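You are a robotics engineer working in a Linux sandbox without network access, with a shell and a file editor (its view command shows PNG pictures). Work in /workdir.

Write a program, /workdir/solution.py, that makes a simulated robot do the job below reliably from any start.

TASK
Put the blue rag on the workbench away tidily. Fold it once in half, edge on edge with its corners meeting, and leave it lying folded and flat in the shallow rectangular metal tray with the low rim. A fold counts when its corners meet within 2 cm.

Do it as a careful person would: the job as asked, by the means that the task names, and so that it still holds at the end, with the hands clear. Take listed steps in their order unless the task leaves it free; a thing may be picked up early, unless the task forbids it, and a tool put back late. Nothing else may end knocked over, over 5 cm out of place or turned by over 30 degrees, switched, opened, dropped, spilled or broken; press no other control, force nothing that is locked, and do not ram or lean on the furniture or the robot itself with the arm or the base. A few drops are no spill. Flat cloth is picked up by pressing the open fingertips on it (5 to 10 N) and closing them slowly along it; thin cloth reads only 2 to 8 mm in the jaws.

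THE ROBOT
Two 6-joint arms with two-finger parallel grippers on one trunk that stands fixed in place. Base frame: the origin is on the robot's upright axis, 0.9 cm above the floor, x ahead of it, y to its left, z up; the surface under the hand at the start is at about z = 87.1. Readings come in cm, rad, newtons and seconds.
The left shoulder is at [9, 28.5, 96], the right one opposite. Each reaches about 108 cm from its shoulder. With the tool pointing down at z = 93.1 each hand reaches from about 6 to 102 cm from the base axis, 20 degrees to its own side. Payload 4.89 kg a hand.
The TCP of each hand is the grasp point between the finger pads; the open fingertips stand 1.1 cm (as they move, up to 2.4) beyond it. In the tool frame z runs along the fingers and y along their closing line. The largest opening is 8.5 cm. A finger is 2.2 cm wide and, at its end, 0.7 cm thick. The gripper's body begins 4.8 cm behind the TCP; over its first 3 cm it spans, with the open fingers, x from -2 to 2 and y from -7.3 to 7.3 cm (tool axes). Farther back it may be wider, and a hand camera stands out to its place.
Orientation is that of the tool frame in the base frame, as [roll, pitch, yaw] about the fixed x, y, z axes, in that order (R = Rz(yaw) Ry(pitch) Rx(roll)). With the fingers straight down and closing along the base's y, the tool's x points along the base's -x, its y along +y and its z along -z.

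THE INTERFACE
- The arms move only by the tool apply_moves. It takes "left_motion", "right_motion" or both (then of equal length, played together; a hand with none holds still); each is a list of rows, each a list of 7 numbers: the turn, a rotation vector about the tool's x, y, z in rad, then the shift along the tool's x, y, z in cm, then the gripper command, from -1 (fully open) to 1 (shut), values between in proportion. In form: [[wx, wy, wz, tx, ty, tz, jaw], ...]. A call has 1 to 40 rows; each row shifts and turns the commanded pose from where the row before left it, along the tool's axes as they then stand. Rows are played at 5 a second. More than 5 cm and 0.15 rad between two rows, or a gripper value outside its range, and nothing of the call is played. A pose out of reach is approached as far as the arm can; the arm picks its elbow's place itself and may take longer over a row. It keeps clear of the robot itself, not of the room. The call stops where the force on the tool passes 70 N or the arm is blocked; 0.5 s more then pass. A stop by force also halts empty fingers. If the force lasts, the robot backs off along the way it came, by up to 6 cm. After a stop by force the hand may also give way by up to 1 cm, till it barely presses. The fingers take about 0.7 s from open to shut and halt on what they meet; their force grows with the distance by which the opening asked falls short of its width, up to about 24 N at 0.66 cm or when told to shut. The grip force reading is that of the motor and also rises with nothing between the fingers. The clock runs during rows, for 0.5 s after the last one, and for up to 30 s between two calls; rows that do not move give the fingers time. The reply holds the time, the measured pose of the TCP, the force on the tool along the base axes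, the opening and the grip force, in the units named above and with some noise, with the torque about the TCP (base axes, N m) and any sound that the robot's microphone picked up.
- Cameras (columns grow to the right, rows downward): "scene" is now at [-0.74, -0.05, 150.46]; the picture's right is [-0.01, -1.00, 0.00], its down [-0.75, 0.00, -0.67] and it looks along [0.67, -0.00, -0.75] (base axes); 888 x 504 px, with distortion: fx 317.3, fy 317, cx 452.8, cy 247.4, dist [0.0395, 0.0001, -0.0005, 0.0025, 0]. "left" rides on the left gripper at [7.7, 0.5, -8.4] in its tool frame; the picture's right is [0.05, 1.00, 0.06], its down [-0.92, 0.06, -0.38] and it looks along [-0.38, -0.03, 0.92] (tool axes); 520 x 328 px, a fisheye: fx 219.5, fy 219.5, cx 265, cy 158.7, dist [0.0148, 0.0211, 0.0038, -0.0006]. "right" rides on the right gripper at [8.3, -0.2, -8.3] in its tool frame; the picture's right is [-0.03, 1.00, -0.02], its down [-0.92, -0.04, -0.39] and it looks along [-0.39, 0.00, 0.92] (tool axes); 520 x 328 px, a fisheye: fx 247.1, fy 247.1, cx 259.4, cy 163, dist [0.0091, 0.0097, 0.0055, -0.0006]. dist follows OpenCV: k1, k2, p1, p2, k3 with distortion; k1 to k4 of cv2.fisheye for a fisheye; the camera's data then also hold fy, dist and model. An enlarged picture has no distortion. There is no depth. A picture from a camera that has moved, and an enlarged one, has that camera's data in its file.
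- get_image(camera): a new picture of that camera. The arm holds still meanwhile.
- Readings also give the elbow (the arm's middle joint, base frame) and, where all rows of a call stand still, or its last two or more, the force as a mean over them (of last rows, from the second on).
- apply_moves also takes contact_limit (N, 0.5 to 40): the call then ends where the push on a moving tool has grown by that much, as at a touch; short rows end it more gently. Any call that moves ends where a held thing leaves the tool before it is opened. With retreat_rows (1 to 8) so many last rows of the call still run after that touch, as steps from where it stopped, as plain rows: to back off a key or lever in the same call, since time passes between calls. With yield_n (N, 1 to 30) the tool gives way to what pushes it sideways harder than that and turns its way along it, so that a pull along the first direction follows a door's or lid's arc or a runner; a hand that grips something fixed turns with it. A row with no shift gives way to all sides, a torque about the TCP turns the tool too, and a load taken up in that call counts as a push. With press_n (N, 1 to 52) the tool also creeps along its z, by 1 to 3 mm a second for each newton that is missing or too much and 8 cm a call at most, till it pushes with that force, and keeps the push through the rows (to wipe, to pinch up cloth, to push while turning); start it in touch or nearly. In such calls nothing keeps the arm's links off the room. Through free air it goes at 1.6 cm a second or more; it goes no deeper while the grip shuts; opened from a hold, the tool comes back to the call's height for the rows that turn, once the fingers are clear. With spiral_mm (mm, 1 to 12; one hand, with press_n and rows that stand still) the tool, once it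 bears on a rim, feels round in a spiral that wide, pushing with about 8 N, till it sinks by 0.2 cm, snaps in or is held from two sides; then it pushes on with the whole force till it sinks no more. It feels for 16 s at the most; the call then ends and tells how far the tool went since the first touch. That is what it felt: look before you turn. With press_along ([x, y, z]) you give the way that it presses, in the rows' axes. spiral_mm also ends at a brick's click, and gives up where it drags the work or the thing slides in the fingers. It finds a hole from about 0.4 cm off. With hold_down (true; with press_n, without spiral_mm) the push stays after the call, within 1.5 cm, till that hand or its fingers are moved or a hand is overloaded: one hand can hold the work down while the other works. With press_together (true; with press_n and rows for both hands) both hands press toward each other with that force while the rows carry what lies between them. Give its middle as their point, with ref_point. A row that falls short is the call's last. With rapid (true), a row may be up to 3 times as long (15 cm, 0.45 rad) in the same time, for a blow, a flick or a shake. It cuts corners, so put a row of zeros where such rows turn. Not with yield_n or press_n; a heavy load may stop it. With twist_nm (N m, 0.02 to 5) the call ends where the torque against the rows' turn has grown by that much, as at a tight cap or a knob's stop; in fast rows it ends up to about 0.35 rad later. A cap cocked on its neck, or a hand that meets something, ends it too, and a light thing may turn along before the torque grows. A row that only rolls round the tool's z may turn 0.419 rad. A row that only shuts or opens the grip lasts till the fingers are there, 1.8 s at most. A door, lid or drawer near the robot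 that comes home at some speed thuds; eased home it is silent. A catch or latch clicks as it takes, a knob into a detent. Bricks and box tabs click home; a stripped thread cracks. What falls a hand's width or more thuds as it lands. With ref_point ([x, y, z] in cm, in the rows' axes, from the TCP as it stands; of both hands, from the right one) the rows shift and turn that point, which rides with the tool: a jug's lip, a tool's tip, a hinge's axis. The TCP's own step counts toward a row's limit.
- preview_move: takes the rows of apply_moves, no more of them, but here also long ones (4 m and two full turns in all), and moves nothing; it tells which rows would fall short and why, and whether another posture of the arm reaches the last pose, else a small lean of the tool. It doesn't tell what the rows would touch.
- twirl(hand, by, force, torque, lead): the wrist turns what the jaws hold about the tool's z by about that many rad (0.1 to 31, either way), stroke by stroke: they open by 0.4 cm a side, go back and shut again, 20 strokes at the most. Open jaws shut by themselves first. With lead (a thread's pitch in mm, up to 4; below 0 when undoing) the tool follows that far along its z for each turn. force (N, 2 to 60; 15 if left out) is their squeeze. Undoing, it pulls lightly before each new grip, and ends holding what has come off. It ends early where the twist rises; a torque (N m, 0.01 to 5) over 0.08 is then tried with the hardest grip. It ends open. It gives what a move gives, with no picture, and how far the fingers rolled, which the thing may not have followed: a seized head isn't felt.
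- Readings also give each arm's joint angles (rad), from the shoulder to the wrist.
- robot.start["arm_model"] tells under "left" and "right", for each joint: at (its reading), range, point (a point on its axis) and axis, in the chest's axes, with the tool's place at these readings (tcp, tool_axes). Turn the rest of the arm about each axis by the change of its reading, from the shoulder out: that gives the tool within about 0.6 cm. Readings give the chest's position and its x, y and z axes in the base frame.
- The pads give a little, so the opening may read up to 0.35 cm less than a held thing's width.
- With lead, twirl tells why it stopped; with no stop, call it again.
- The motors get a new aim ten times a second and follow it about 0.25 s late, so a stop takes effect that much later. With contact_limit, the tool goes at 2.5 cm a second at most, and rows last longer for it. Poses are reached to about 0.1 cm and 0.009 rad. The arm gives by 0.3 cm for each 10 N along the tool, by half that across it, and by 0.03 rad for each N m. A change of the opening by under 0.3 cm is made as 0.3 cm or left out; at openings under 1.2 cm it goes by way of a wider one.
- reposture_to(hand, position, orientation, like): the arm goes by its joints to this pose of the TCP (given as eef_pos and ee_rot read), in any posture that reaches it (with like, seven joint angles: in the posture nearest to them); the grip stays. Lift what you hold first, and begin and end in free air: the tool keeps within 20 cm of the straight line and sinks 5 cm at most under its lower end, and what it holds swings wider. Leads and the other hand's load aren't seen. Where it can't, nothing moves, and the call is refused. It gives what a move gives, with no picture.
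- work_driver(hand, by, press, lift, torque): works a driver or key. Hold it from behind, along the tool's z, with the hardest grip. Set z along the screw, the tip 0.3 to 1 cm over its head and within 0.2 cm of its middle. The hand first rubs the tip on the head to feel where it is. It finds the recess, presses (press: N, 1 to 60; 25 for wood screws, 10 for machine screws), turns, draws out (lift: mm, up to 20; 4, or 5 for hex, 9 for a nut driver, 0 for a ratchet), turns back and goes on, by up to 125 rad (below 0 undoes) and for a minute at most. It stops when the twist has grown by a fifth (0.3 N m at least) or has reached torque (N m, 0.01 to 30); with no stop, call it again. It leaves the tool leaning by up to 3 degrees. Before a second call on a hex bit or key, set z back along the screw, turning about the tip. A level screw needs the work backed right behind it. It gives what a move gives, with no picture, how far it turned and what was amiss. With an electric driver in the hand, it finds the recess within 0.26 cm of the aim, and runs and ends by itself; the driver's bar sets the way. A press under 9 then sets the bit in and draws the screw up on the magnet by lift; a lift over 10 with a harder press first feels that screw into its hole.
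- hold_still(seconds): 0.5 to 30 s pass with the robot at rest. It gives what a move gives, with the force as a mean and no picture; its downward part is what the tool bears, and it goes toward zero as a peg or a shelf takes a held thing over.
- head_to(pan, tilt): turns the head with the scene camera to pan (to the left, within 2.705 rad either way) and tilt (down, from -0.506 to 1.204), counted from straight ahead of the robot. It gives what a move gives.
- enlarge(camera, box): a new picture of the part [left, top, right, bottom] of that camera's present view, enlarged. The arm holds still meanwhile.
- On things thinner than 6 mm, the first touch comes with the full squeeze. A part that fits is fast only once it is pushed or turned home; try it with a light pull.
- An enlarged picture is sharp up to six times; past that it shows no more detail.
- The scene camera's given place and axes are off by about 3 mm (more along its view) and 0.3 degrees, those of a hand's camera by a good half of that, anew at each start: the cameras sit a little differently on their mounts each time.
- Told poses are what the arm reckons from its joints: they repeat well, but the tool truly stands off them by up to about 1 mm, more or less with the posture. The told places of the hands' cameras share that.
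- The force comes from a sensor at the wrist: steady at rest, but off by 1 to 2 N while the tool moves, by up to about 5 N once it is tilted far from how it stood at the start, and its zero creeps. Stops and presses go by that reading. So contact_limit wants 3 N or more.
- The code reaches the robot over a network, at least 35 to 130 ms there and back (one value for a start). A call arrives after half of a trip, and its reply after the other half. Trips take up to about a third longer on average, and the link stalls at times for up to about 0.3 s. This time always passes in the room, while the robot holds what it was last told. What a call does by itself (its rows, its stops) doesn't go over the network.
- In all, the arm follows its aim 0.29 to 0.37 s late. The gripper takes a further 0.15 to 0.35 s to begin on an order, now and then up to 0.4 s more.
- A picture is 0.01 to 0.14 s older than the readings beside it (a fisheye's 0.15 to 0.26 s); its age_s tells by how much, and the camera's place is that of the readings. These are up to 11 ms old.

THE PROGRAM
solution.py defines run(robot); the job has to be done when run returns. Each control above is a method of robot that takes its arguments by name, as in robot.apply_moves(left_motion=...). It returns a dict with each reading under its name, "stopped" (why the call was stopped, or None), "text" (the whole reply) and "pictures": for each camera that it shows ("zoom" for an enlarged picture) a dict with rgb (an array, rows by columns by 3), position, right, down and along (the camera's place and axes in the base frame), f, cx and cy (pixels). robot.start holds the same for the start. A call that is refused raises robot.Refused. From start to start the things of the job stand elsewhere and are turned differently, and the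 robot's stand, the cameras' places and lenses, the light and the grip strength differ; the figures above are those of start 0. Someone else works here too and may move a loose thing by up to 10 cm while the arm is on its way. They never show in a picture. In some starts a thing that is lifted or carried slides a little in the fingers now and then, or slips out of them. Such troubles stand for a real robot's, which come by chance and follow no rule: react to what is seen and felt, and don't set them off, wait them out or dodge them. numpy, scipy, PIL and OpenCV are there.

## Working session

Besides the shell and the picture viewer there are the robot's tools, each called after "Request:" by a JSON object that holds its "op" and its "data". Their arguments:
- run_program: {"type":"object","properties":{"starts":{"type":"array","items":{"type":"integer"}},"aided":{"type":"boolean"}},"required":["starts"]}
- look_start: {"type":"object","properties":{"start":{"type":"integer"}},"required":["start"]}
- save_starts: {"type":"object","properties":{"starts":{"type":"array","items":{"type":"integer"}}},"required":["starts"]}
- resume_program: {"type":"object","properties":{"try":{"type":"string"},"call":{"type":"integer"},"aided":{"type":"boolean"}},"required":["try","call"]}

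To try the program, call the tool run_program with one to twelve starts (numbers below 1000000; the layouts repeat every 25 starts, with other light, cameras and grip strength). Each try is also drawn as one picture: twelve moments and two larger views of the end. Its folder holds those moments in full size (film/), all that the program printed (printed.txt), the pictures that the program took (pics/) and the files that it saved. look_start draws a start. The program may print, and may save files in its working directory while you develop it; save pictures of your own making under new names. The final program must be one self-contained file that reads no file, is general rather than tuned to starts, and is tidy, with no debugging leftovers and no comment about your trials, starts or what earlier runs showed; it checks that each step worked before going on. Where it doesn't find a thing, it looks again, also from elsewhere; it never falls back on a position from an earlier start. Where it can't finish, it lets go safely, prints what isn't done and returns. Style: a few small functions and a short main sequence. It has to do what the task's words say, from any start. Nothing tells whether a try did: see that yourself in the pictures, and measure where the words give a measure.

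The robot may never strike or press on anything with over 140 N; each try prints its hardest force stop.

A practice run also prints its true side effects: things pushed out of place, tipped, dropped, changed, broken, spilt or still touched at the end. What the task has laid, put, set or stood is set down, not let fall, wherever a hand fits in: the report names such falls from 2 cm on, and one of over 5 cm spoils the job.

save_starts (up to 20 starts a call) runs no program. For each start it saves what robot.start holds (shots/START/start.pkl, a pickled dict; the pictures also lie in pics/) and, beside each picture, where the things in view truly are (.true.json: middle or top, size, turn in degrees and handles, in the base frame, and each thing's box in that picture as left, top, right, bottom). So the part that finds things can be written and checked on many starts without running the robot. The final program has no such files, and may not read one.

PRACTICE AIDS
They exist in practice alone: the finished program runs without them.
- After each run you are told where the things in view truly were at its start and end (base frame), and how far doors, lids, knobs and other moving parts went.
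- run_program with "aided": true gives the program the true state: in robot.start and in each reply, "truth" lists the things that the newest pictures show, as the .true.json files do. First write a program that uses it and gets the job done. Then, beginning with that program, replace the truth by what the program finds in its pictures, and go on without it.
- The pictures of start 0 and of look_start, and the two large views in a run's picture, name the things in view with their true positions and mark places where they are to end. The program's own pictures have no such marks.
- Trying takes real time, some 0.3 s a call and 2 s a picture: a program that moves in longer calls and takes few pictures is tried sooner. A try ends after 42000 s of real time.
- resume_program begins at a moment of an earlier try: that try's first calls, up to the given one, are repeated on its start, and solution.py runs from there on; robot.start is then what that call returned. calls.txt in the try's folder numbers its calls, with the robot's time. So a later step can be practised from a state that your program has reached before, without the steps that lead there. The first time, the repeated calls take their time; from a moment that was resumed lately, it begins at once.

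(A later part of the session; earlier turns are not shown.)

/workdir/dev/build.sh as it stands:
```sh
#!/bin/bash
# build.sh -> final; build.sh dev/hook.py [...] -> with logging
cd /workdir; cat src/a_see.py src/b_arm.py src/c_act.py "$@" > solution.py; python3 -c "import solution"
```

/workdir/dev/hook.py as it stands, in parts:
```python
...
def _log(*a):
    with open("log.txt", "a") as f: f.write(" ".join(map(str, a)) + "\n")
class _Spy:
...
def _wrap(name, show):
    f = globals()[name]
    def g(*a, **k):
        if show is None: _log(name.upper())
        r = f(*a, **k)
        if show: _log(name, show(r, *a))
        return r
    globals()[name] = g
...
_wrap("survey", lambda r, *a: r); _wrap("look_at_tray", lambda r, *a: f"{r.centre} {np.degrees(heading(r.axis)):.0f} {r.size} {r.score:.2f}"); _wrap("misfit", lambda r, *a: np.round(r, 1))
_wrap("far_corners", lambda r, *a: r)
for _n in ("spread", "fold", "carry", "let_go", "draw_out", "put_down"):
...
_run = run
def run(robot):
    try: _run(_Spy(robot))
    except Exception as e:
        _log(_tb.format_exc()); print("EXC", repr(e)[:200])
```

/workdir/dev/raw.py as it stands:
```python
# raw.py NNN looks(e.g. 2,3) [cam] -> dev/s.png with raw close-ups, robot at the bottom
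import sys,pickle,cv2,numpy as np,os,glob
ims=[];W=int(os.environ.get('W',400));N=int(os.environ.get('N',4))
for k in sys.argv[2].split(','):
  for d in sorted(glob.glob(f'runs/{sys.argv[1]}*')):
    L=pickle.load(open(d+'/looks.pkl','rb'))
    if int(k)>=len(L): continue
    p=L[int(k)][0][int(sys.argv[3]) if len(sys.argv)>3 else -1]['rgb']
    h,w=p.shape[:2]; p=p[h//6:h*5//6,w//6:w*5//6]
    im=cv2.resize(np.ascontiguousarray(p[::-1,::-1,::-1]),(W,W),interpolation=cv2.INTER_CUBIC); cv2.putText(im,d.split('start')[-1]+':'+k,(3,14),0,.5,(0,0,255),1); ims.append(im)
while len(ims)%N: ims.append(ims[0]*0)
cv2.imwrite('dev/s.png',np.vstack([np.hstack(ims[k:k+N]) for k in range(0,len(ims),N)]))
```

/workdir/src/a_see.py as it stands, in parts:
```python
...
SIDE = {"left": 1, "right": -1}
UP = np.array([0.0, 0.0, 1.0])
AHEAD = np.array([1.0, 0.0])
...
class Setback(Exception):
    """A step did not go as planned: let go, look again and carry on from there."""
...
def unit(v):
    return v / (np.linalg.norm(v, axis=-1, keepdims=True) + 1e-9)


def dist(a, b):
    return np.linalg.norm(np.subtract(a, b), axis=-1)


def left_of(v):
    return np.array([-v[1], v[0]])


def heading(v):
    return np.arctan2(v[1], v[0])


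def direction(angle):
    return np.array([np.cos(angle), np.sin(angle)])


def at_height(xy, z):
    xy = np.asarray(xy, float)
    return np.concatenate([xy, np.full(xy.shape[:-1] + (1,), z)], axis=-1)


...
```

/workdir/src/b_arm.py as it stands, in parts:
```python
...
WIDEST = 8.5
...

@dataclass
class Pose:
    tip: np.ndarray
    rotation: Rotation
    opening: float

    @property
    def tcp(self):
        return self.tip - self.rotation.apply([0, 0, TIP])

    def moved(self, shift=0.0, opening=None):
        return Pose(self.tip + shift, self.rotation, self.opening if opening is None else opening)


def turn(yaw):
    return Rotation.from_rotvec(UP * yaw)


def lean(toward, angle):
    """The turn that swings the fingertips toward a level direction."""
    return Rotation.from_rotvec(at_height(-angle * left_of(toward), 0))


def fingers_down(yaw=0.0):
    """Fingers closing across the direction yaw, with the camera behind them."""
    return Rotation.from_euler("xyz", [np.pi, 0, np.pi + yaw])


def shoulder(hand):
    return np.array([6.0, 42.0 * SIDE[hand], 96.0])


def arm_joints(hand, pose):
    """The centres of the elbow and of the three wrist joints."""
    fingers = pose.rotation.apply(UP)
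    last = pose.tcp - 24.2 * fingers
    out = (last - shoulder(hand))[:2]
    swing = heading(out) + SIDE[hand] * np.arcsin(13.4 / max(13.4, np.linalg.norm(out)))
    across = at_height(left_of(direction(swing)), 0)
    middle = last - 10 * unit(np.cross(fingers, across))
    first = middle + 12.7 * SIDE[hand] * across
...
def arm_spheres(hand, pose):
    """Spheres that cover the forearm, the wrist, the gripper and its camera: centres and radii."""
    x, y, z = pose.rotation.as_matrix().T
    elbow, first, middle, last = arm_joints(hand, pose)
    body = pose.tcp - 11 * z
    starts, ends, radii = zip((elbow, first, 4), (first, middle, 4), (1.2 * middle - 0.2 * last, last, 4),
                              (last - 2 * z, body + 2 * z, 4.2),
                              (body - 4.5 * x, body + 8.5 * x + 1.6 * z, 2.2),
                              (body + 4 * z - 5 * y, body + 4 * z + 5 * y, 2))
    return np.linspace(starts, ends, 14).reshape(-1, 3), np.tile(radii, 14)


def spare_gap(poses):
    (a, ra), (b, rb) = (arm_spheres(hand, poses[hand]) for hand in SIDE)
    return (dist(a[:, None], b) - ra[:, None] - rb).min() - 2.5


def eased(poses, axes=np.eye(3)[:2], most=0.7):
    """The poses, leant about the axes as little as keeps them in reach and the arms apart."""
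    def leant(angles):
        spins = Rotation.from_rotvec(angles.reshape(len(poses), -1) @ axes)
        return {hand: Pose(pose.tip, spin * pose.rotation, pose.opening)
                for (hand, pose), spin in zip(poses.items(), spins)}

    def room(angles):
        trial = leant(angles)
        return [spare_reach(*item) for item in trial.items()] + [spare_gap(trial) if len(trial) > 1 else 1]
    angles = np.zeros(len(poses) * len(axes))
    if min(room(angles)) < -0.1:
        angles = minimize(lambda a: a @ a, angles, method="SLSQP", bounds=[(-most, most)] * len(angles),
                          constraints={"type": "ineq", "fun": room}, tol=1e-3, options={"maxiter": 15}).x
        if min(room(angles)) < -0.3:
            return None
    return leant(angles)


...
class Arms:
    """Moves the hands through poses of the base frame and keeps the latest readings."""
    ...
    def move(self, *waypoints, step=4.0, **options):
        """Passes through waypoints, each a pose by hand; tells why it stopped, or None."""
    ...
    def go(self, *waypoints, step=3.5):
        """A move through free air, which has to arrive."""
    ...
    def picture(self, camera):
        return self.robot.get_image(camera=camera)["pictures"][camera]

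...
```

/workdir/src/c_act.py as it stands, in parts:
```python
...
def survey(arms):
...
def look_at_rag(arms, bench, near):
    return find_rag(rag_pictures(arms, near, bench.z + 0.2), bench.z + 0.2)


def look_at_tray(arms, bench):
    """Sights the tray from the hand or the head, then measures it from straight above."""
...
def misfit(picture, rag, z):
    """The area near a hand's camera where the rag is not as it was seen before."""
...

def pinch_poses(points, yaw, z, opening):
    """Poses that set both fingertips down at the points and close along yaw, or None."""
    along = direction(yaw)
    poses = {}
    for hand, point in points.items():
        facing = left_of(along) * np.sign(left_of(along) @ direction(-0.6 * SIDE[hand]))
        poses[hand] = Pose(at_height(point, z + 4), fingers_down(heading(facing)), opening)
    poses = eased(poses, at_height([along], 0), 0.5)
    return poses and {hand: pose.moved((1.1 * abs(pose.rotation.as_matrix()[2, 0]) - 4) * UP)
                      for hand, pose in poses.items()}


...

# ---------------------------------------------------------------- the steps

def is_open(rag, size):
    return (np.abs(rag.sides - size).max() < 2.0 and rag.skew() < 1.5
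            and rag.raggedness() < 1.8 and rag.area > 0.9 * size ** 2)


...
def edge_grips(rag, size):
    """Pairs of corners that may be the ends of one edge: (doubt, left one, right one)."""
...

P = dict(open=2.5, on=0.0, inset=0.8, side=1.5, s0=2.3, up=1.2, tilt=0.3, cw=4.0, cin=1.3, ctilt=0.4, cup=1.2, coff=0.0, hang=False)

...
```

View /workdir/dev/s.png

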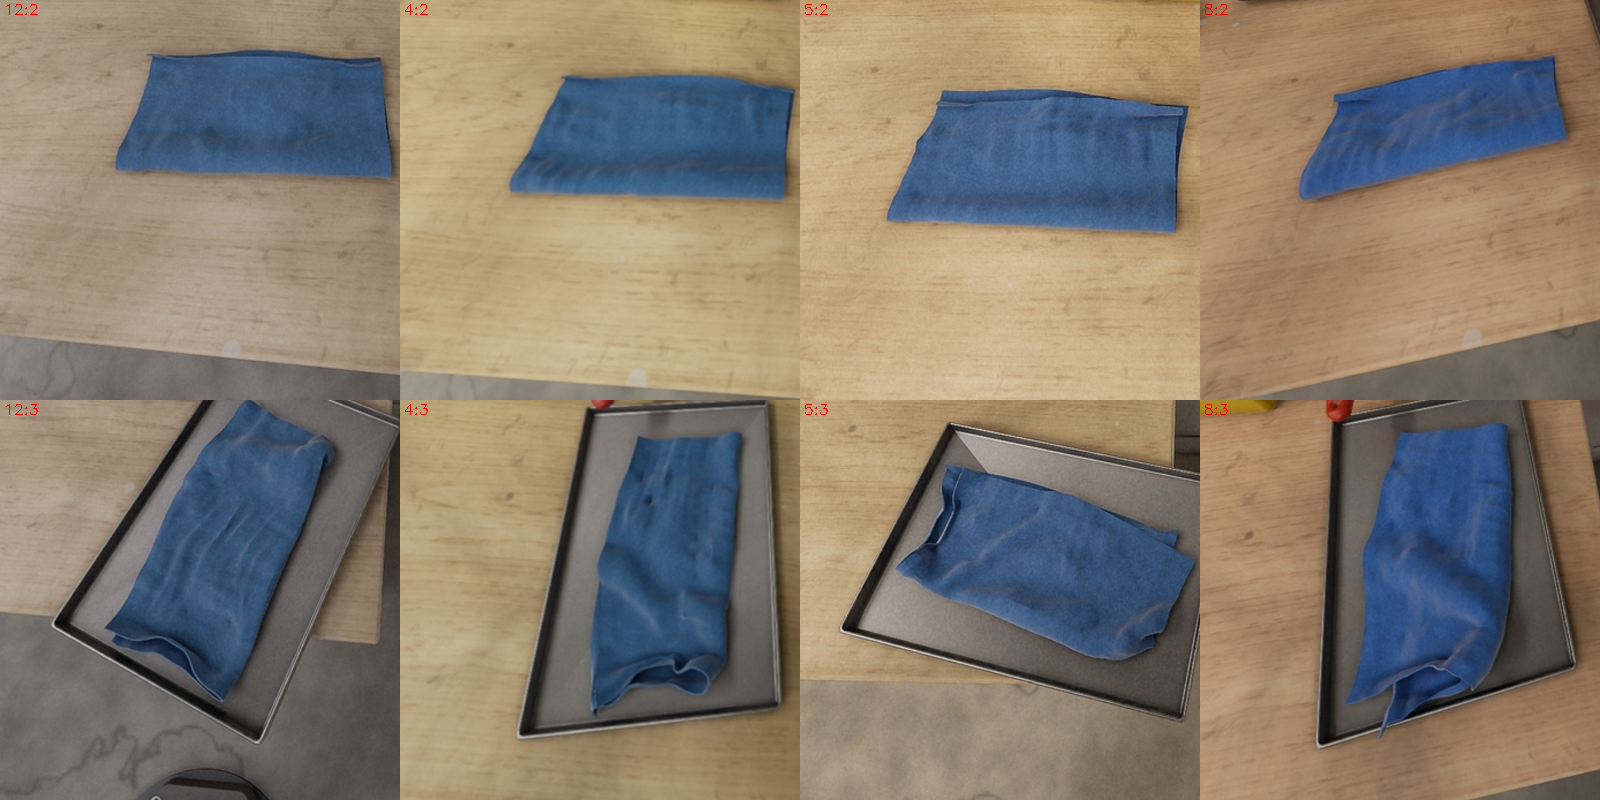

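```bash
cd /workdir
cp -r src dev/src_v2; cat > dev/feas2.py <<'E'
import json,glob,sys
exec(open('src/a_see.py').read()); exec(open('src/b_arm.py').read())
np.set_printoptions(precision=2,suppress=True)
def need(c,tyaw,z,half=9.7):
    out=[]
    for yaw in (tyaw-np.pi/2,tyaw+np.pi/2):
        yaw=(yaw+np.pi)%(2*np.pi)-np.pi
        if abs(yaw)>2.6: continue
        for way in (-1,1):
            u=direction(yaw); worst=np.zeros(4); ok=True
            for ahead,up in ((-9,13),(-4,9),(4.5,1)):
                base={h:Pose(at_height(c+u*way*ahead+left_of(u)*SIDE[h]*half,z+up),fingers_down(yaw-SIDE[h]*np.pi/2),0) for h in SIDE}
                e=eased(base,most=1.2)
                if not e: ok=False;break
                v=np.concatenate([np.abs((e[h].rotation*base[h].rotation.inv()).as_rotvec()[:2]@np.stack([left_of(u),u],1)) for h in SIDE])
                worst=np.maximum(worst,v)
            if ok: out.append((round(float(np.linalg.norm(worst)),2),int(np.degrees(yaw)),way,worst))
    return sorted(out,key=lambda o:o[0])[:2]
if __name__=="__main__":
  for s in range(13):
    T=[t for f in glob.glob(f'shots/{s}/pics/*.true.json') for t in (lambda j:j['things'] if isinstance(j,dict) else j)(json.load(open(f)))]
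    t=[t for t in T if t['name']=='hatch lid pan' and 'top' in t]
    r=[t for t in T if t['name']=='blue rag'][0]
    if not t: print(s,'none'); continue
    t=t[0]; print(s,np.mean(r['own_corners'],0)[:2].round(),t['top'],t['yaw'],*need(np.array(t['top'][:2]),np.radians(t['yaw']),t['top'][2]))
E
python3 dev/feas2.py
```

```text
0 [72. 10.] [75.8, -22.5, 87.2] -3.0 (0.09, 86, -1, array([0.02, 0.06, 0.02, 0.05])) (0.3, 86, 1, array([0.22, 0.2 , 0.01, 0.05]))
1 [73. -5.] [70.7, -35.1, 88.1] -10.0 (0.27, 80, -1, array([0.19, 0.19, 0.01, 0.03])) (0.52, 80, 1, array([0.38, 0.34, 0.01, 0.06]))
2 [71. -1.] [74.3, -24.0, 88.3] -11.0 (0.08, 78, -1, array([0.01, 0.05, 0.01, 0.05])) (0.26, 78, 1, array([0.16, 0.19, 0.01, 0.04]))
3 [74. 13.] [78.0, -17.4, 89.1] 3.0 (0.19, 93, -1, array([0.08, 0.09, 0.13, 0.07])) (0.29, 93, 1, array([0.22, 0.18, 0.01, 0.05]))
4 [73. -3.] [75.2, -28.1, 87.6] 7.0 (0.28, 96, -1, array([0.23, 0.14, 0.  , 0.06])) (0.54, 96, 1, array([0.47, 0.26, 0.  , 0.05]))
5 [73.  4.] [68.8, -31.9, 88.6] 80.0 (0.21, -9, 1, array([0.17, 0.11, 0.  , 0.  ])) (0.47, -9, -1, array([0.4 , 0.25, 0.  , 0.  ]))
6 [80. -0.] [76.0, -33.2, 89.1] -74.0 (0.27, 15, 1, array([0.15, 0.23, 0.  , 0.  ])) (0.49, 15, -1, array([0.27, 0.41, 0.  , 0.  ]))
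7 [74.  8.] [77.2, -22.4, 87.4] 3.0 (0.15, 93, -1, array([0.09, 0.09, 0.05, 0.05])) (0.38, 93, 1, array([0.3 , 0.23, 0.01, 0.05]))
8 [79. 13.] [83.1, -13.7, 88.2] 10.0 (0.42, 99, -1, array([0.16, 0.2 , 0.24, 0.23])) (0.44, 99, 1, array([0.28, 0.23, 0.18, 0.18]))
9 [78.  1.] [73.4, -28.9, 87.9] -79.0 (0.12, 11, 1, array([0.07, 0.09, 0.  , 0.  ])) (0.34, 11, -1, array([0.22, 0.26, 0.  , 0.  ]))
10 [80.  8.] [84.1, -25.2, 87.6] 7.0 (0.48, 96, -1, array([0.34, 0.24, 0.2 , 0.15])) (0.7, 96, 1, array([0.57, 0.38, 0.04, 0.13]))
11 [77. -1.] [74.4, -27.7, 88.2] 6.0 (0.24, 95, -1, array([0.2 , 0.13, 0.  , 0.05])) (0.51, 95, 1, array([0.44, 0.25, 0.  , 0.05]))
12 [80. -1.] [68.2, -28.3, 87.5] -23.0 (0.06, 67, -1, array([0.01, 0.04, 0.01, 0.04])) (0.15, 67, 1, array([0.08, 0.12, 0.01, 0.04]))
```

```bash
cd /workdir && cat > dev/feas3.py <<'E'
exec(open('src/a_see.py').read()); exec(open('src/b_arm.py').read())
from multiprocessing import Pool
def need(a):
    c,tyaw=np.array(a[:2],float),np.radians(a[2]); z=88; half=9.7; best=(9,0,0)
    for yaw in (tyaw-np.pi/2,tyaw+np.pi/2):
        yaw=(yaw+np.pi)%(2*np.pi)-np.pi
        if yaw>2.4 or yaw<-1.4: continue
        for way in (-1,1):
            u=direction(yaw); worst=0
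            for ahead,up in ((-9,13),(4.5,1)):
                base={h:Pose(at_height(c+u*way*ahead+left_of(u)*SIDE[h]*half,z+up),fingers_down(yaw-(SIDE[h] if yaw<1 else 1)*np.pi/2),0) for h in SIDE}
                e=eased(base,most=1.2)
                worst=max(worst,max((e[h].rotation*base[h].rotation.inv()).magnitude() for h in SIDE) if e else 9)
            best=min(best,(worst,yaw,way))
    return best
Y=range(-90,90,15)
print(" "*10,*[f"{y:6d}" for y in Y])
with Pool(2) as p:
  for x,y in [(68,-20),(68,-35),(68,-44),(76,-15),(76,-25),(76,-35),(76,-43),(84,-15),(84,-25),(84,-34),(92,-20),(92,-30)]:
    print(f"{x:4d} {y:4d} ",*[f"{b[0]:4.1f}{'L' if b[1]>0 else 'R'}{'+' if b[2]>0 else '-'}" for b in p.map(need,[(x,y,t) for t in Y])])
E
time python3 dev/feas3.py
```

```text
              -90    -75    -60    -45    -30    -15      0     15     30     45     60     75
  68  -20   0.0R+  0.0L-  0.0L-  0.0L-  0.0L-  0.0L-  0.1L-  0.1L-  0.2L-  0.1R+  0.0R+  0.0R+
  68  -35   0.2R+  0.1L+  0.1L+  0.1L-  0.1L-  0.2L-  0.3L-  0.4L-  0.5L-  0.5R+  0.4R+  0.3R+
  68  -44   0.5R+  0.4L+  0.4L+  0.3L-  0.4L-  0.5L-  0.6L-  0.8L-  1.1L-  1.0R+  0.7R+  0.6R+
  76  -15   0.0R+  0.0L+  0.0L+  0.0L+  0.0L+  0.0L+  0.1L-  0.3L+  0.2L-  0.3R+  0.2R+  0.1R+
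  76  -25   0.2R+  0.1L+  0.0L+  0.1L+  0.0L-  0.1L-  0.2L-  0.3L-  0.4L-  0.5L-  0.4R+  0.3R+
  76  -35   0.4R+  0.3L+  0.3L+  0.3L-  0.3L-  0.4L-  0.5L-  0.6L-  0.8L-  0.9R+  0.7R+  0.5R+
  76  -43   0.7R+  0.6L+  0.5L+  0.5L-  0.5L-  0.7L-  0.8L-  9.0R-  9.0R-  9.0R-  9.0R-  0.9R+
  84  -15   0.2R+  0.1L+  0.0L+  0.1L+  0.1L+  0.2L+  0.3L+  0.3L-  0.4L-  0.5L-  0.4R+  0.3R+
  84  -25   0.4R+  0.3L+  0.2L+  0.3L+  0.3L-  0.3L-  0.4L-  0.5L-  0.6L-  0.8L-  0.7R+  0.5R+
  84  -34   0.7R+  0.5L+  0.4L+  0.5L+  0.4L-  0.5L-  0.7L-  0.9L-  9.0R-  9.0R-  9.0R-  0.9R+
  92  -20   0.6R+  0.5L+  0.4L+  0.3L+  0.4L+  0.6L+  0.6L-  0.9L+  0.7L-  1.0L-  1.1R+  0.8R+
  92  -30   1.1R+  0.8L+  0.6L+  0.6L+  0.6L-  0.7L-  0.8L-  9.0R-  9.0R-  9.0R-  9.0R-  9.0R-
real	0m12.796s
user	0m21.939s
sys	0m0.135s
```

```bash
cd /workdir && python3 - <<'E'
s=open('src/b_arm.py').read()
s=s.replace("(body + 4 * z - 5 * y, body + 4 * z + 5 * y, 2)","(body + 4 * z - 4.4 * y, body + 4 * z + 4.4 * y, 2)").replace(".min() - 2.5",".min() - 2.2")
open('src/b_arm.py','w').write(s)
s=open('src/c_act.py').read()
a=s.index("def pinch_poses"); b=s.index("# ---------------------------------------------------------------- the steps")
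s=s[:a]+'''@dataclass
class Grip:
    """Both hands side by side on the cloth, moving as one; yaw is the way that the pair faces."""
    place: np.ndarray
    yaw: float
    span: float
    twists: dict

    @classmethod
    def between(cls, left, right, later_yaw=0.0):
        """The cameras point outward, unless that would wind a wrist up too far."""
        yaw = heading(left_of(right - left))
        twists = {hand: side * np.pi / 2 * (1 if min(side * yaw, side * later_yaw) < -0.9 else -1)
                  for hand, side in SIDE.items()}
        return cls((left + right) / 2, yaw, dist(left, right), twists)

    def at(self, ahead, z, tilt=0.0, opening=0.0):
        along = direction(self.yaw)
        span = self.span + (opening - 3 if self.twists["left"] == 0 else 0)
        return {hand: Pose(at_height(self.place + ahead * along + left_of(along) * side * span / 2, z),
                           lean(along, tilt) * fingers_down(self.yaw + self.twists[hand]), opening)
                for hand, side in SIDE.items()}

    def upright(self, z, opening, ahead=0.0):
        """Poses that set both fingertips of each hand down at once, or None."""
        poses = eased(self.at(ahead, z + 4, 0.0, opening), at_height([direction(self.yaw + self.twists["left"] + np.pi / 2)], 0), 0.5)
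        return poses and {hand: pose.moved((1.1 * abs(pose.rotation.as_matrix()[2, 0]) - 4) * UP)
                          for hand, pose in poses.items()}

    def toward(self, place, yaw, part=1.0):
        return Grip(self.place + part * (place - self.place), self.yaw + part * (yaw - self.yaw),
                    self.span, self.twists)


def shifted(poses, shift=0.0, opening=None):
    return {hand: pose.moved(shift, opening) for hand, pose in poses.items()}


def pinch(arms, bench, rag, grip):
    """Presses the fingertips on the rag and shuts them slowly, so that it rises between them."""
    poses = grip.upright(bench.z, P["w"])
    arms.go(shifted(poses, 18 * UP), shifted(poses, 3 * UP))
    if not arms.move(shifted(poses, -2 * UP), step=0.4, contact_limit=4):
        raise Setback("the fingers felt no bench")
    above = np.mean([arms.pose(hand).tip[2] - pose.tip[2] for hand, pose in poses.items()])
    if above > 1.4:
        raise Setback("a hand met something above the rag")
    if max(misfit(arms.picture(hand), rag, bench.z) for hand in SIDE) > 25:
        raise Setback("the rag has moved")
    bench.z += above
    openings = [P["w"]] * 5 + list(np.arange(1.25, P["w"] - 0.35, 0.45)[::-1]) + [0, 0]
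    arms.move(*(grip.upright(bench.z, opening) for opening in openings), press_n=7)
    if not all(map(arms.holds, SIDE)):
        raise Setback("the fingers caught no cloth")


def carry(arms, *waypoints, step=1.3):
    arms.go(*waypoints, step=step)
    if not all(map(arms.holds, SIDE)):
        raise Setback("the rag slipped out")


def swing(grip, goal, z):
    """Waypoints from one place of the pair of hands to another that keep their distance."""
    count = 2 + int(abs(goal.yaw - grip.yaw) / 0.1)
    return [grip.toward(goal.place, goal.yaw, part).at(0, z) for part in np.linspace(0, 1, count)]


'''+s[b:]
a=s.index("P = dict(")
s=s[:a]+'''P = dict(w=3.0, mode="f", inset=2.6, side=1.5, mside=2.0, bias=0.0)


def spread(arms, bench, rag):
    """Hangs the rag from two neighbouring corners, so that it falls open, and lays it out."""
    size = bench.rag_size
    for doubt, left, right in sorted(edge_grips(rag, size), key=lambda grip: grip[0]):
        across = unit(left - right)
        inward = -left_of(across)
        grip = Grip.between(left + P["inset"] * inward - P["side"] * across, right + P["inset"] * inward + P["side"] * across)
        if P["mode"] == "b":
            grip.twists = dict.fromkeys(SIDE, 0)
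        if grip.upright(bench.z, 0):
            break
    else:
        raise Setback("no two corners of the rag can be taken")
    pinch(arms, bench, rag, grip)
    z, hang = bench.z, size - P["inset"] - (1.0 if P["mode"] != "b" else 0.5)
    over = grip.toward(bench.spot + AHEAD * (size / 2 - 1), 0.0)
    raised = grip.toward(grip.place + 6 * direction(grip.yaw) - 3 * AHEAD, grip.yaw)
    carry(arms, grip.at(3, z + 10), *swing(raised, over, z + hang + 3), step=2)
    carry(arms, over.at(3, z + hang + 1.5, 0.3), over.at(-2, z + hang - 3, 0.3), over.at(-11, z + hang - 10, 0.3))
    if P["mode"] == "a":
        carry(arms, over.at(-hang, z + 3, 0.45), over.at(-hang - 2, z + 0.7, 0.45))
        arms.go(over.at(-hang - 2.5, z + 1.3, 0.45, 2.5))
        arms.go(over.at(-hang - 5, z + 3.5, 0.45, 2.5), over.at(-hang - 5, z + 14, 0, 2.5), step=1.8)
        return bench.spot
    carry(arms, over.at(-hang - 2, z + 4, 0.1), over.at(-hang - 2, z + 2), over.at(-hang - 0.5, z + 0.3))
    arms.move(*(over.upright(z + 0.3, o, -hang - 0.5 - (o / 2 if P["mode"] == "f" else 0)) for o in (0, 0, 0, 0, 0, 1.3, 1.8, 2.3, 2.8, 3.3, 3.8, 3.8, 3.8)), press_n=5)
    poses = {hand: arms.pose(hand) for hand in SIDE}
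    arms.go(shifted(poses, 4 * UP), shifted(poses, 14 * UP))
    return bench.spot


def laying(over, way, z, size):
    """The way down for the doubled rag: its hems land first, then the rest is paid out."""
    hang = size / 2 - 1.5
    points = [(-4, hang + 3.5, 0.0), (-2.5, hang + 1.5, 0.2), (0.5, hang - 1.5, 0.3), (hang - 1.5, 3, 0.3), (hang, 0.8, 0.3)]
    return [over.at(way * (on - size / 4), z + up, -way * tilt) for on, up, tilt in points]


def way_into(tray, bench):
    """The yaw of the pair of hands over the tray, and the way that they lay, with least leaning."""
    def strain(choice):
        yaw, way = choice
        reach = left_of(direction(yaw)) * (bench.rag_size / 2 - 2.3)
        over = Grip.between(tray.centre + reach, tray.centre - reach)
        wanted = laying(over, way, bench.z, bench.rag_size)[::2]
        found = [eased(poses, most=1.1) for poses in wanted]
        if not all(found) or abs(yaw) > 2.4:
            return np.inf
        return 0.1 * abs(yaw) + max((a[hand].rotation.inv() * b[hand].rotation).magnitude()
                                    for a, b in zip(wanted, found) for hand in SIDE)
    best = min(product((heading(left_of(tray.axis)), heading(-left_of(tray.axis))), (1, -1)), key=strain)
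    if np.isinf(strain(best)):
        raise Setback("the tray is out of reach")
    return best


def fold(arms, bench, rag, tray):
    """Lifts the open rag by both ends of its midline and lays the doubled halves in the tray."""
    near_right, far_right, far_left, near_left = rag.quad
    left, right = (near_left + far_left) / 2 + P["bias"] * AHEAD, (near_right + far_right) / 2 + P["bias"] * AHEAD
    across = unit(left - right)
    yaw, way = way_into(tray, bench)
    grip = Grip.between(left - P["mside"] * across, right + P["mside"] * across, yaw)
    if not grip.upright(bench.z, 0):
        raise Setback("the rag's midline is out of reach")
    pinch(arms, bench, rag, grip)
    size, floor = bench.rag_size, bench.z + 0.35
    over = grip.toward(tray.centre, yaw)
    carry(arms, *swing(grip, grip.toward(tray.centre - way * 8 * direction(yaw), yaw), floor + size / 2 + 3), step=2)
    carry(arms, *laying(over, way, floor, size))
    poses = {hand: arms.pose(hand) for hand in SIDE}
    on = at_height(way * direction(yaw), 0)
    arms.go(shifted(poses, 0.3 * on + 0.6 * UP, 2.2))
    arms.go(shifted(poses, 1.5 * on + 4 * UP, 2.2), shifted(poses, 3 * on + 14 * UP, 2.2), step=1.8)
    arms.go(over.toward(bench.spot, 0.0).at(0, floor + 25, 0.0, WIDEST))
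    return tray.centre


def run(robot):
    arms = Arms(robot)
    bench = survey(arms)
    rag = look_at_rag(arms, bench, bench.spot)
    if not is_open(rag, bench.rag_size):
        rag = look_at_rag(arms, bench, spread(arms, bench, rag))
    rag = look_at_rag(arms, bench, fold(arms, bench, rag, look_at_tray(arms, bench)))
'''
open('src/c_act.py','w').write(s)
s=open('src/b_arm.py').read()
s=s.replace("most=0.7","most=1.1")
open('src/b_arm.py','w').write(s)
s=open('dev/hook.py').read()
s=s.replace('_wrap("far_corners", lambda r, *a: r)','_wrap("way_into", lambda r, *a: np.array(r))')
s=s.replace("    try: _run(_Spy(robot))","""    t = [x for x in robot.start.get("truth", []) if x["name"] == "blue rag"]
    if t and "VAR" in globals():
        k = int(np.argmin(dist(_LAYOUTS, np.array(t[0]["own_corners"])[[0, 2], :2].ravel()))); P.update(VAR.get(k, {})); _log("VAR", k, VAR.get(k))
    try: _run(_Spy(robot))""")
import json,glob,numpy as np
L=[]
for k in range(13):
    T=[t for f in glob.glob(f'shots/{k}/pics/*.true.json') for t in (lambda j:j['things'] if isinstance(j,dict) else j)(json.load(open(f)))]
    L.append(np.array([t for t in T if t['name']=='blue rag'][0]['own_corners'])[[0,2],:2].ravel().tolist())
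s+=f"_LAYOUTS = {L}\n"
open('dev/hook.py','w').write(s)
E
cat > dev/var.py <<'E'
VAR = {2: dict(mode="f", inset=2.6, side=1.5), 5: dict(mode="f", inset=2.6, side=4.0), 7: dict(mode="b", inset=1.3, side=2.6), 4: dict(mode="a", inset=.8, side=5.0), 10: dict(mode="b", inset=1.3, side=2.6)}
E
dev/build.sh dev/hook.py dev/var.py
```

```text
(no output)
```

Request:
{"op": "run_program", "data": {"starts": [2,5,7,4,10,8], "aided": true}}

```text
start 2: the program ran to its end; ended at 118 s after 53 calls; force stops 0; side effects: none; picture: runs/011_start2/film.png
truly, at the start (base frame, cm): blue rag middle [72.5, 2.1, 88.4], its own corners [[61.8, -9.9, 88.3], [85.6, -8.1, 88.3], [73.9, -0.9, 88.8], [61.1, 14.2, 88.3]], 80% lying open; hatch lid pan top [74.3, -24.0, 88.3], turned -11.0 degrees; hatch lid pan middle [74.3, -24.0, 89.0], turned -11.0 degrees; rough welded bracket middle [71.9, 42.2, 88.8], turned -20.0 degrees; rough welded bracket middle [63.0, 53.7, 88.8], turned -31.0 degrees; right workbench drawer middle [77.7, 3.0, 74.3], slid to 0.0 (shut 0.0, open 38.5)
truly, at the end (base frame, cm): blue rag middle [73.4, -24.7, 89.1], its own corners [[87.5, -22.6, 88.7], [85.8, -21.5, 88.7], [62.2, -18.0, 88.9], [64.5, -17.2, 88.8]], 49% lying open; hatch lid pan top [74.3, -24.0, 88.3], turned -11.0 degrees; hatch lid pan middle [74.3, -24.0, 89.0], turned -11.0 degrees; hand brush middle [99.4, -14.0, 92.1], turned 6.0 degrees
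truly, parts that move: right workbench drawer slides from 0 (shut) to 385 (open) mm: 0 at the start, 0 to 0 on the way, 0 at the end; sander switch turns from 0 (shut) to 36 (open) degrees: -0 at the start, -0 to -0 on the way, -0 at the end; sanding disc turns from 0 (shut) to 360 (open) degrees: 0 at the start, 0 to 0 on the way, 0 at the end; parts scale tare button slides from 0 (shut) to 2 (open) mm: -0 at the start, -0 to -0 on the way, -0 at the end

start 5: the program ran to its end; ended at 129 s after 53 calls; force stops 0; side effects: none; picture: runs/011_start5/film.png
truly, at the start (base frame, cm): blue rag middle [75.7, 1.5, 88.6], its own corners [[65.4, -12.8, 88.5], [77.9, 4.0, 89.5], [87.2, 13.0, 88.5], [63.4, 11.3, 88.6]], 85% lying open; hatch lid pan top [68.8, -31.9, 88.6], turned 80.0 degrees; rough welded bracket middle [70.3, 39.2, 89.1], turned 55.0 degrees; hatch lid pan middle [68.8, -31.9, 89.2], turned 80.0 degrees; sander switch middle [83.5, 44.9, 92.7], turned to -0.0 degrees (shut 0.0, open 36.0); rough welded bracket middle [65.8, 56.3, 89.1], turned 47.0 degrees; sanding disc middle [94.1, 45.9, 100.9], turned to 0.0 degrees (shut 0.0, open 360.0)
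truly, at the end (base frame, cm): blue rag middle [69.3, -31.5, 89.3], its own corners [[62.0, -42.7, 88.9], [63.2, -42.9, 89.6], [67.6, -19.4, 89.2], [65.4, -19.0, 88.9]], 47% lying open; hatch lid pan top [68.8, -31.9, 88.6], turned 80.0 degrees; hatch lid pan middle [68.8, -31.9, 89.2], turned 80.0 degrees
truly, parts that move: sander switch turns from 0 (shut) to 36 (open) degrees: -0 at the start, -0 to -0 on the way, -0 at the end; sanding disc turns from 0 (shut) to 360 (open) degrees: 0 at the start, 0 to 0 on the way, 0 at the end; parts scale tare button slides from 0 (shut) to 2 (open) mm: -0 at the start, -0 to -0 on the way, -0 at the end; right workbench drawer slides from 0 (shut) to 385 (open) mm: 0 at the start, 0 to 0 on the way, 0 at the end

start 7: the program ran to its end; ended at 49 s after 37 calls; force stops 0; side effects: rag is still touched; picture: runs/011_start7/film.png
truly, at the start (base frame, cm): blue rag middle [75.0, 11.3, 87.4], its own corners [[64.6, -1.9, 87.3], [88.3, 1.5, 87.3], [79.4, 11.0, 87.5], [62.5, 22.2, 87.4]], 86% lying open; hatch lid pan top [77.2, -22.4, 87.4], turned 3.0 degrees; hatch lid pan middle [77.2, -22.4, 88.0], turned 3.0 degrees; rough welded bracket middle [66.4, 53.8, 87.8], turned 42.0 degrees
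truly, at the end (base frame, cm): blue rag middle [73.0, 10.7, 87.4], its own corners [[61.6, -1.2, 87.3], [84.7, -1.2, 87.3], [84.2, 22.6, 87.4], [61.6, 21.5, 87.3]], 98% lying open; hatch lid pan top [77.2, -22.4, 87.4], turned 3.0 degrees; right workbench drawer middle [79.5, 12.1, 73.3], slid to 0.0 (shut 0.0, open 38.5); hatch lid pan middle [77.2, -22.4, 88.0], turned 3.0 degrees; parts scale tare button middle [100.6, 17.3, 89.1], slid to -0.0 (shut 0.0, open 0.2); parts scale middle [102.9, 27.3, 88.1], turned -46.0 degrees; parts bin middle [105.7, 3.5, 93.5], turned -84.0 degrees; hand brush middle [103.4, -11.9, 91.1], turned 10.0 degrees; sanding disc middle [88.6, 58.6, 99.7], turned to 0.0 degrees (shut 0.0, open 360.0)
truly, parts that move: sanding disc turns from 0 (shut) to 360 (open) degrees: 0 at the start, 0 to 0 on the way, 0 at the end; sander switch turns from 0 (shut) to 36 (open) degrees: -0 at the start, -0 to -0 on the way, -0 at the end; parts scale tare button slides from 0 (shut) to 2 (open) mm: -0 at the start, -0 to -0 on the way, -0 at the end; right workbench drawer slides from 0 (shut) to 385 (open) mm: 0 at the start, 0 to 0 on the way, 0 at the end
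EXC Setback('the rag has moved')

start 4: the program ran to its end; ended at 88 s after 48 calls; force stops 0; side effects: none; picture: runs/011_start4/film.png
truly, at the start (base frame, cm): blue rag middle [73.4, -2.1, 87.8], its own corners [[62.1, -14.2, 87.5], [80.1, -15.6, 87.5], [85.8, 7.7, 87.5], [62.2, 10.0, 87.6]], 92% lying open; hatch lid pan top [75.2, -28.1, 87.6], turned 7.0 degrees; hatch lid pan middle [75.2, -28.1, 88.3], turned 7.0 degrees; rough welded bracket middle [74.3, 38.5, 88.1], turned 31.0 degrees; rough welded bracket middle [66.2, 55.2, 88.1], turned -12.0 degrees; sander switch middle [83.8, 42.2, 91.7], turned to -0.0 degrees (shut 0.0, open 36.0); parts scale tare button middle [92.5, 20.9, 89.4], slid to -0.0 (shut 0.0, open 0.2)
truly, at the end (base frame, cm): blue rag middle [74.4, -28.4, 88.3], its own corners [[85.8, -21.9, 88.7], [85.5, -20.5, 88.4], [62.0, -24.6, 87.9], [62.5, -25.8, 88.3]], 50% lying open; hatch lid pan top [75.2, -28.1, 87.6], turned 7.0 degrees; hatch lid pan middle [75.2, -28.1, 88.3], turned 7.0 degrees; hand brush middle [99.5, -20.4, 91.3], turned 2.0 degrees
truly, parts that move: sander switch turns from 0 (shut) to 36 (open) degrees: -0 at the start, -0 to -0 on the way, -0 at the end; parts scale tare button slides from 0 (shut) to 2 (open) mm: -0 at the start, -0 to -0 on the way, -0 at the end; sanding disc turns from 0 (shut) to 360 (open) degrees: 0 at the start, 0 to 0 on the way, 0 at the end; right workbench drawer slides from 0 (shut) to 385 (open) mm: 0 at the start, 0 to 0 on the way, 0 at the end

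start 10: the program ran to its end; ended at 101 s after 53 calls; force stops 0; side effects: brush tipped; picture: runs/011_start10/film.png
truly, at the start (base frame, cm): blue rag middle [79.9, 8.3, 87.8], its own corners [[71.1, -7.0, 87.5], [93.9, 0.4, 87.5], [86.4, 23.1, 87.5], [67.3, 16.8, 87.6]], 93% lying open; hatch lid pan top [84.1, -25.2, 87.6], turned 7.0 degrees; rough welded bracket middle [67.1, 45.3, 88.1], turned 48.0 degrees; hatch lid pan middle [84.1, -25.2, 88.2], turned 7.0 degrees; rough welded bracket middle [74.6, 56.7, 88.1], turned -14.0 degrees; sander switch middle [85.2, 50.5, 91.7], turned to -0.0 degrees (shut 0.0, open 36.0)
truly, at the end (base frame, cm): blue rag middle [83.8, -25.6, 88.3], its own corners [[94.5, -18.8, 90.1], [94.3, -19.0, 90.2], [71.4, -21.2, 87.9], [72.6, -21.4, 87.9]], 49% lying open; hatch lid pan top [84.1, -25.2, 87.6], turned 7.0 degrees; hatch lid pan middle [84.1, -25.2, 88.2], turned 7.0 degrees; hand brush middle [108.4, -18.8, 89.8], turned 2.0 degrees
truly, parts that move: sander switch turns from 0 (shut) to 36 (open) degrees: -0 at the start, -0 to -0 on the way, -0 at the end; sanding disc turns from 0 (shut) to 360 (open) degrees: 0 at the start, 0 to 0 on the way, 0 at the end; parts scale tare button slides from 0 (shut) to 2 (open) mm: -0 at the start, -0 to -0 on the way, -0 at the end; right workbench drawer slides from 0 (shut) to 385 (open) mm: 0 at the start, 0 to 0 on the way, 0 at the end

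start 8: the program ran to its end; ended at 67 s after 33 calls; force stops 0; side effects: none; picture: runs/011_start8/film.png
truly, at the start (base frame, cm): blue rag middle [78.8, 13.6, 88.1], its own corners [[68.2, -0.4, 88.1], [91.9, 2.7, 88.1], [89.0, 26.7, 88.1], [65.3, 23.7, 88.2]], 100% lying open; hatch lid pan top [83.1, -13.7, 88.2], turned 10.0 degrees; rough welded bracket middle [70.8, 51.0, 88.7], turned 75.0 degrees; hatch lid pan middle [83.1, -13.7, 88.8], turned 10.0 degrees; rough welded bracket middle [70.4, 67.2, 88.7], turned 46.0 degrees; sander switch middle [83.6, 58.1, 92.3], turned to -0.0 degrees (shut 0.0, open 36.0)
truly, at the end (base frame, cm): blue rag middle [82.7, -13.6, 88.8], its own corners [[94.2, -6.6, 88.5], [93.9, -5.5, 88.6], [70.1, -9.2, 88.5], [70.4, -10.9, 88.5]], 53% lying open; hatch lid pan top [83.1, -13.7, 88.2], turned 10.0 degrees; hatch lid pan middle [83.1, -13.7, 88.8], turned 10.0 degrees; hand brush middle [106.1, -3.5, 91.9], turned 8.0 degrees
truly, parts that move: sander switch turns from 0 (shut) to 36 (open) degrees: -0 at the start, -0 to -0 on the way, -0 at the end; sanding disc turns from 0 (shut) to 360 (open) degrees: 0 at the start, 0 to 0 on the way, 0 at the end; parts scale tare button slides from 0 (shut) to 2 (open) mm: -0 at the start, -0 to -0 on the way, -0 at the end; right workbench drawer slides from 0 (shut) to 385 (open) mm: 0 at the start, 0 to 0 on the way, 0 at the end
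```

```bash
cd /workdir && for s in 2 5 7 4 10 8; do echo "== $s"; f=runs/011_start$s/log.txt; grep VAR $f; tac $f | awk '/way_into/{w=1} w&&/TRUE/{print;exit}'; grep look_at_rag $f | tail -2;  grep "way_into\|misfit" $f | tr '\n' ' '; echo; grep "press_n': 7" $f | tail -1 | cut -c28-; grep TRUE $f | tail -1; done; grep "t=" runs/011_start10/log.txt | tail -7 | cut -c1-220; N=6 W=300 python3 dev/raw.py 011 2,3
```

```text
== 2
VAR 2 {'mode': 'f', 'inset': 2.6, 'side': 1.5}
  26 TRUE [[58.4, -9.4, 88.3], [80.7, -8.9, 88.3], [80.0, 15.2, 88.3], [59.8, 13.7, 88.3]] h1.6 0.91 MEET [22.3 20.3]
look_at_rag c[70.   2.9] A498 sides[21.7 23.5 20.  22.9] box 24.7x22.5 rag1.3 skew1.8 ang[82 99 93 80]
look_at_rag c[ 73.5 -24.8] A263 sides[23.3 10.5 21.7 11.3] box 25.6x11.6 rag2.0 skew1.8 ang[ 95  94 108  93]
misfit 2.1 misfit 0.0 way_into [ 1.4 -1. ] misfit 2.9 misfit 1.3 
: 7} l[69.89, 12.06, 90.71] F[-0.9  0.8  6.7] w0.41 g14.3 r[69.59, -7.15, 90.85] F[ 1.2 -0.3  6.2] w0.2 g69.8
  50 TRUE [[87.5, -22.6, 88.7], [85.8, -21.5, 88.7], [62.2, -18.0, 88.9], [64.5, -17.2, 88.8]] h2.1 0.49 MEET [2.  2.4]
== 5
VAR 5 {'mode': 'f', 'inset': 2.6, 'side': 4.0}
  26 TRUE [[62.4, -11.6, 88.5], [82.9, -11.7, 88.5], [82.5, 12.3, 88.5], [60.7, 11.1, 88.6]] h1.7 0.86 MEET [20.5 21.8]
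look_at_rag c[72.6  0.5] A467 sides[20.1 23.5 21.  22.3] box 24.1x22.4 rag1.5 skew0.6 ang[67 80 96 79]
look_at_rag c[ 69.1 -31.5] A268 sides[10.8 23.2 11.6 23. ] box 24.6x11.8 rag0.8 skew0.5 ang[ 98  94  86 108]
misfit 1.6 misfit 0.0 way_into [-0.2  1. ] misfit 3.6 misfit 0.2 
': 7} l[71.4, 9.2, 90.99] F[-0.9  0.2  7.2] w0.2 g27.3 r[72.3, -9.57, 90.93] F[-0.9  1.7  7.9] w0.2 g83.7
  50 TRUE [[62.0, -42.7, 88.9], [63.2, -42.9, 89.6], [67.6, -19.4, 89.2], [65.4, -19.0, 88.9]] h2.2 0.47 MEET [1.4 2.3]
== 7
VAR 7 {'mode': 'b', 'inset': 1.3, 'side': 2.6}
  26 TRUE [[61.6, -1.2, 87.3], [84.7, -1.2, 87.3], [84.2, 22.6, 87.4], [61.6, 21.5, 87.3]] h1.2 0.98 MEET [23.1 22.6]
look_at_rag c[73.2 10.6] A529 sides[22.4 23.5 21.9 22.5] box 24.0x23.8 rag1.0 skew0.3 ang[81 96 85 84]
    rag = look_at_rag(arms, bench, fold(arms, bench, rag, look_at_tray(arms, bench)))
misfit 2.0 misfit 1.8 way_into [ 1.6 -1. ] misfit 2.9 misfit 26.9 
: 7} l[64.54, 18.13, 89.81] F[-0.1  1.9  6.1] w0.24 g9.8 r[65.9, 2.41, 89.77] F[ 1.  -2.4  7.7] w0.24 g16.5
  26 TRUE [[61.6, -1.2, 87.3], [84.7, -1.2, 87.3], [84.2, 22.6, 87.4], [61.6, 21.5, 87.3]] h1.2 0.98 MEET [23.1 22.6]
== 4
VAR 4 {'mode': 'a', 'inset': 0.8, 'side': 5.0}
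  26 TRUE [[58.1, -13.1, 87.5], [81.9, -14.7, 87.5], [82.6, 8.6, 87.5], [58.9, 9.5, 87.5]] h1.3 0.97 MEET [23.3 22.6]
look_at_rag c[70.9 -2.2] A535 sides[23.5 22.7 23.2 22.5] box 24.4x24.0 rag1.2 skew0.5 ang[82 98 96 71]
look_at_rag c[ 74.7 -27.8] A281 sides[23.  11.3 23.8 10.7] box 24.4x12.8 rag1.1 skew0.5 ang[ 73  84  98 115]
misfit 0.0 misfit 0.0 way_into [ 1.7 -1. ] misfit 4.5 misfit 2.5 
: 7} l[70.84, 6.7, 90.03] F[-1.3  1.6  7.5] w0.28 g5.0 r[70.14, -12.02, 90.04] F[ 0.  -0.1  7.1] w0.25 g8.6
  45 TRUE [[85.8, -21.9, 88.7], [85.5, -20.5, 88.4], [62.0, -24.6, 87.9], [62.5, -25.8, 88.3]] h2.3 0.5 MEET [1.5 1.4]
== 10
VAR 10 {'mode': 'b', 'inset': 1.3, 'side': 2.6}
  31 TRUE [[67.2, -3.7, 87.5], [90.6, -1.7, 87.6], [89.1, 22.1, 87.5], [65.7, 19.4, 87.6]] h0.7 0.99 MEET [23.8 23.1]
look_at_rag c[78.5  9.5] A541 sides[23.2 23.5 23.  23. ] box 24.7x24.1 rag1.1 skew1.1 ang[77 82 92 84]
look_at_rag c[ 83.7 -25.4] A274 sides[23.8 10.5 23.9 11.4] box 24.5x12.4 rag1.2 skew0.2 ang[88 92 93 84]
misfit 0.8 misfit 0.0 way_into [ 1.7 -1. ] misfit 4.2 misfit 10.5 
: 7} l[77.55, 18.57, 90.01] F[-0.1  0.2  6.4] w0.2 g27.8 r[78.79, -0.53, 90.18] F[-0.5  2.8  7.8] w0.23 g21.0
  50 TRUE [[94.5, -18.8, 90.1], [94.3, -19.0, 90.2], [71.4, -21.2, 87.9], [72.6, -21.4, 87.9]] h2.3 0.49 MEET [0.3 1.2]
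== 8
VAR 8 None
  2 TRUE [[68.2, -0.4, 88.1], [91.9, 2.7, 88.1], [89.0, 26.7, 88.1], [65.3, 23.7, 88.2]] h0.2 1.0 MEET [23.9 23.9]
look_at_rag c[78.6 13.5] A552 sides[23.2 23.5 23.2 23.5] box 24.7x24.3 rag1.0 skew0.3 ang[84 99 89 80]
look_at_rag c[ 82.8 -13.2] A291 sides[24.3 11.6 24.3 11.2] box 25.0x12.6 rag0.9 skew0.2 ang[99 93 88 94]
way_into [ 1.7 -1. ] misfit 1.7 misfit 2.2 
: 7} l[77.26, 22.66, 90.6] F[-0.6  0.5  7.7] w0.61 g21.3 r[79.51, 3.4, 90.67] F[0.3 2.  6.8] w0.21 g79.6
  30 TRUE [[94.2, -6.6, 88.5], [93.9, -5.5, 88.6], [70.1, -9.2, 88.5], [70.4, -10.9, 88.5]] h2.2 0.53 MEET [1.1 1.7]
  43 t=75.2 n=11 {'press_n': 7} l[77.55, 18.57, 90.01] F[-0.1  0.2  6.4] w0.2 g27.8 r[78.79, -0.53, 90.18] F[-0.5  2.8  7.8] w0.23 g21.0
  44 t=83.9 n=38  l[73.25, -18.15, 105.03] F[ 0.8 -1.  -0.7] w0.2 g28.1 r[92.34, -17.09, 104.73] F[-0.5 -0.2  0.2] w0.23 g20.2
  45 t=88.7 n=20  l[74.09, -30.48, 90.89] F[ 2.  -1.1 -0.1] w0.2 g27.4 r[94.04, -29.52, 91.0] F[-0.8  0.2  0.6] w0.23 g20.1
  46 t=90.2 n=1  l[74.05, -30.78, 91.44] F[ 1.5 -1.1 -1.4] w2.18 g0.1 r[94.11, -29.82, 91.54] F[-0.5  0.1 -0.3] w2.22 g0.1
  47 t=92.7 n=9  l[74.18, -33.11, 104.52] F[ 2.5 -2.3 -2.1] w2.18 g0.0 r[94.02, -32.59, 104.92] F[ 0.2 -0.1 -0.1] w2.22 g0.0
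  48 t=96.8 n=16  l[80.81, 17.5, 115.16] F[0.3 0.4 0. ] w8.5 g0.1 r[80.22, -2.08, 115.4] F[ 0.1 -0.1  0.4] w8.5 g0.1
  49 t=100.3 n=14  l[72.43, -13.48, 116.89] F[ 0.8 -0.1 -0.6] w8.5 g0.0 r[83.21, -37.44, 119.12] F[-0.1  0.9  0.1] w8.5 g0.0
```

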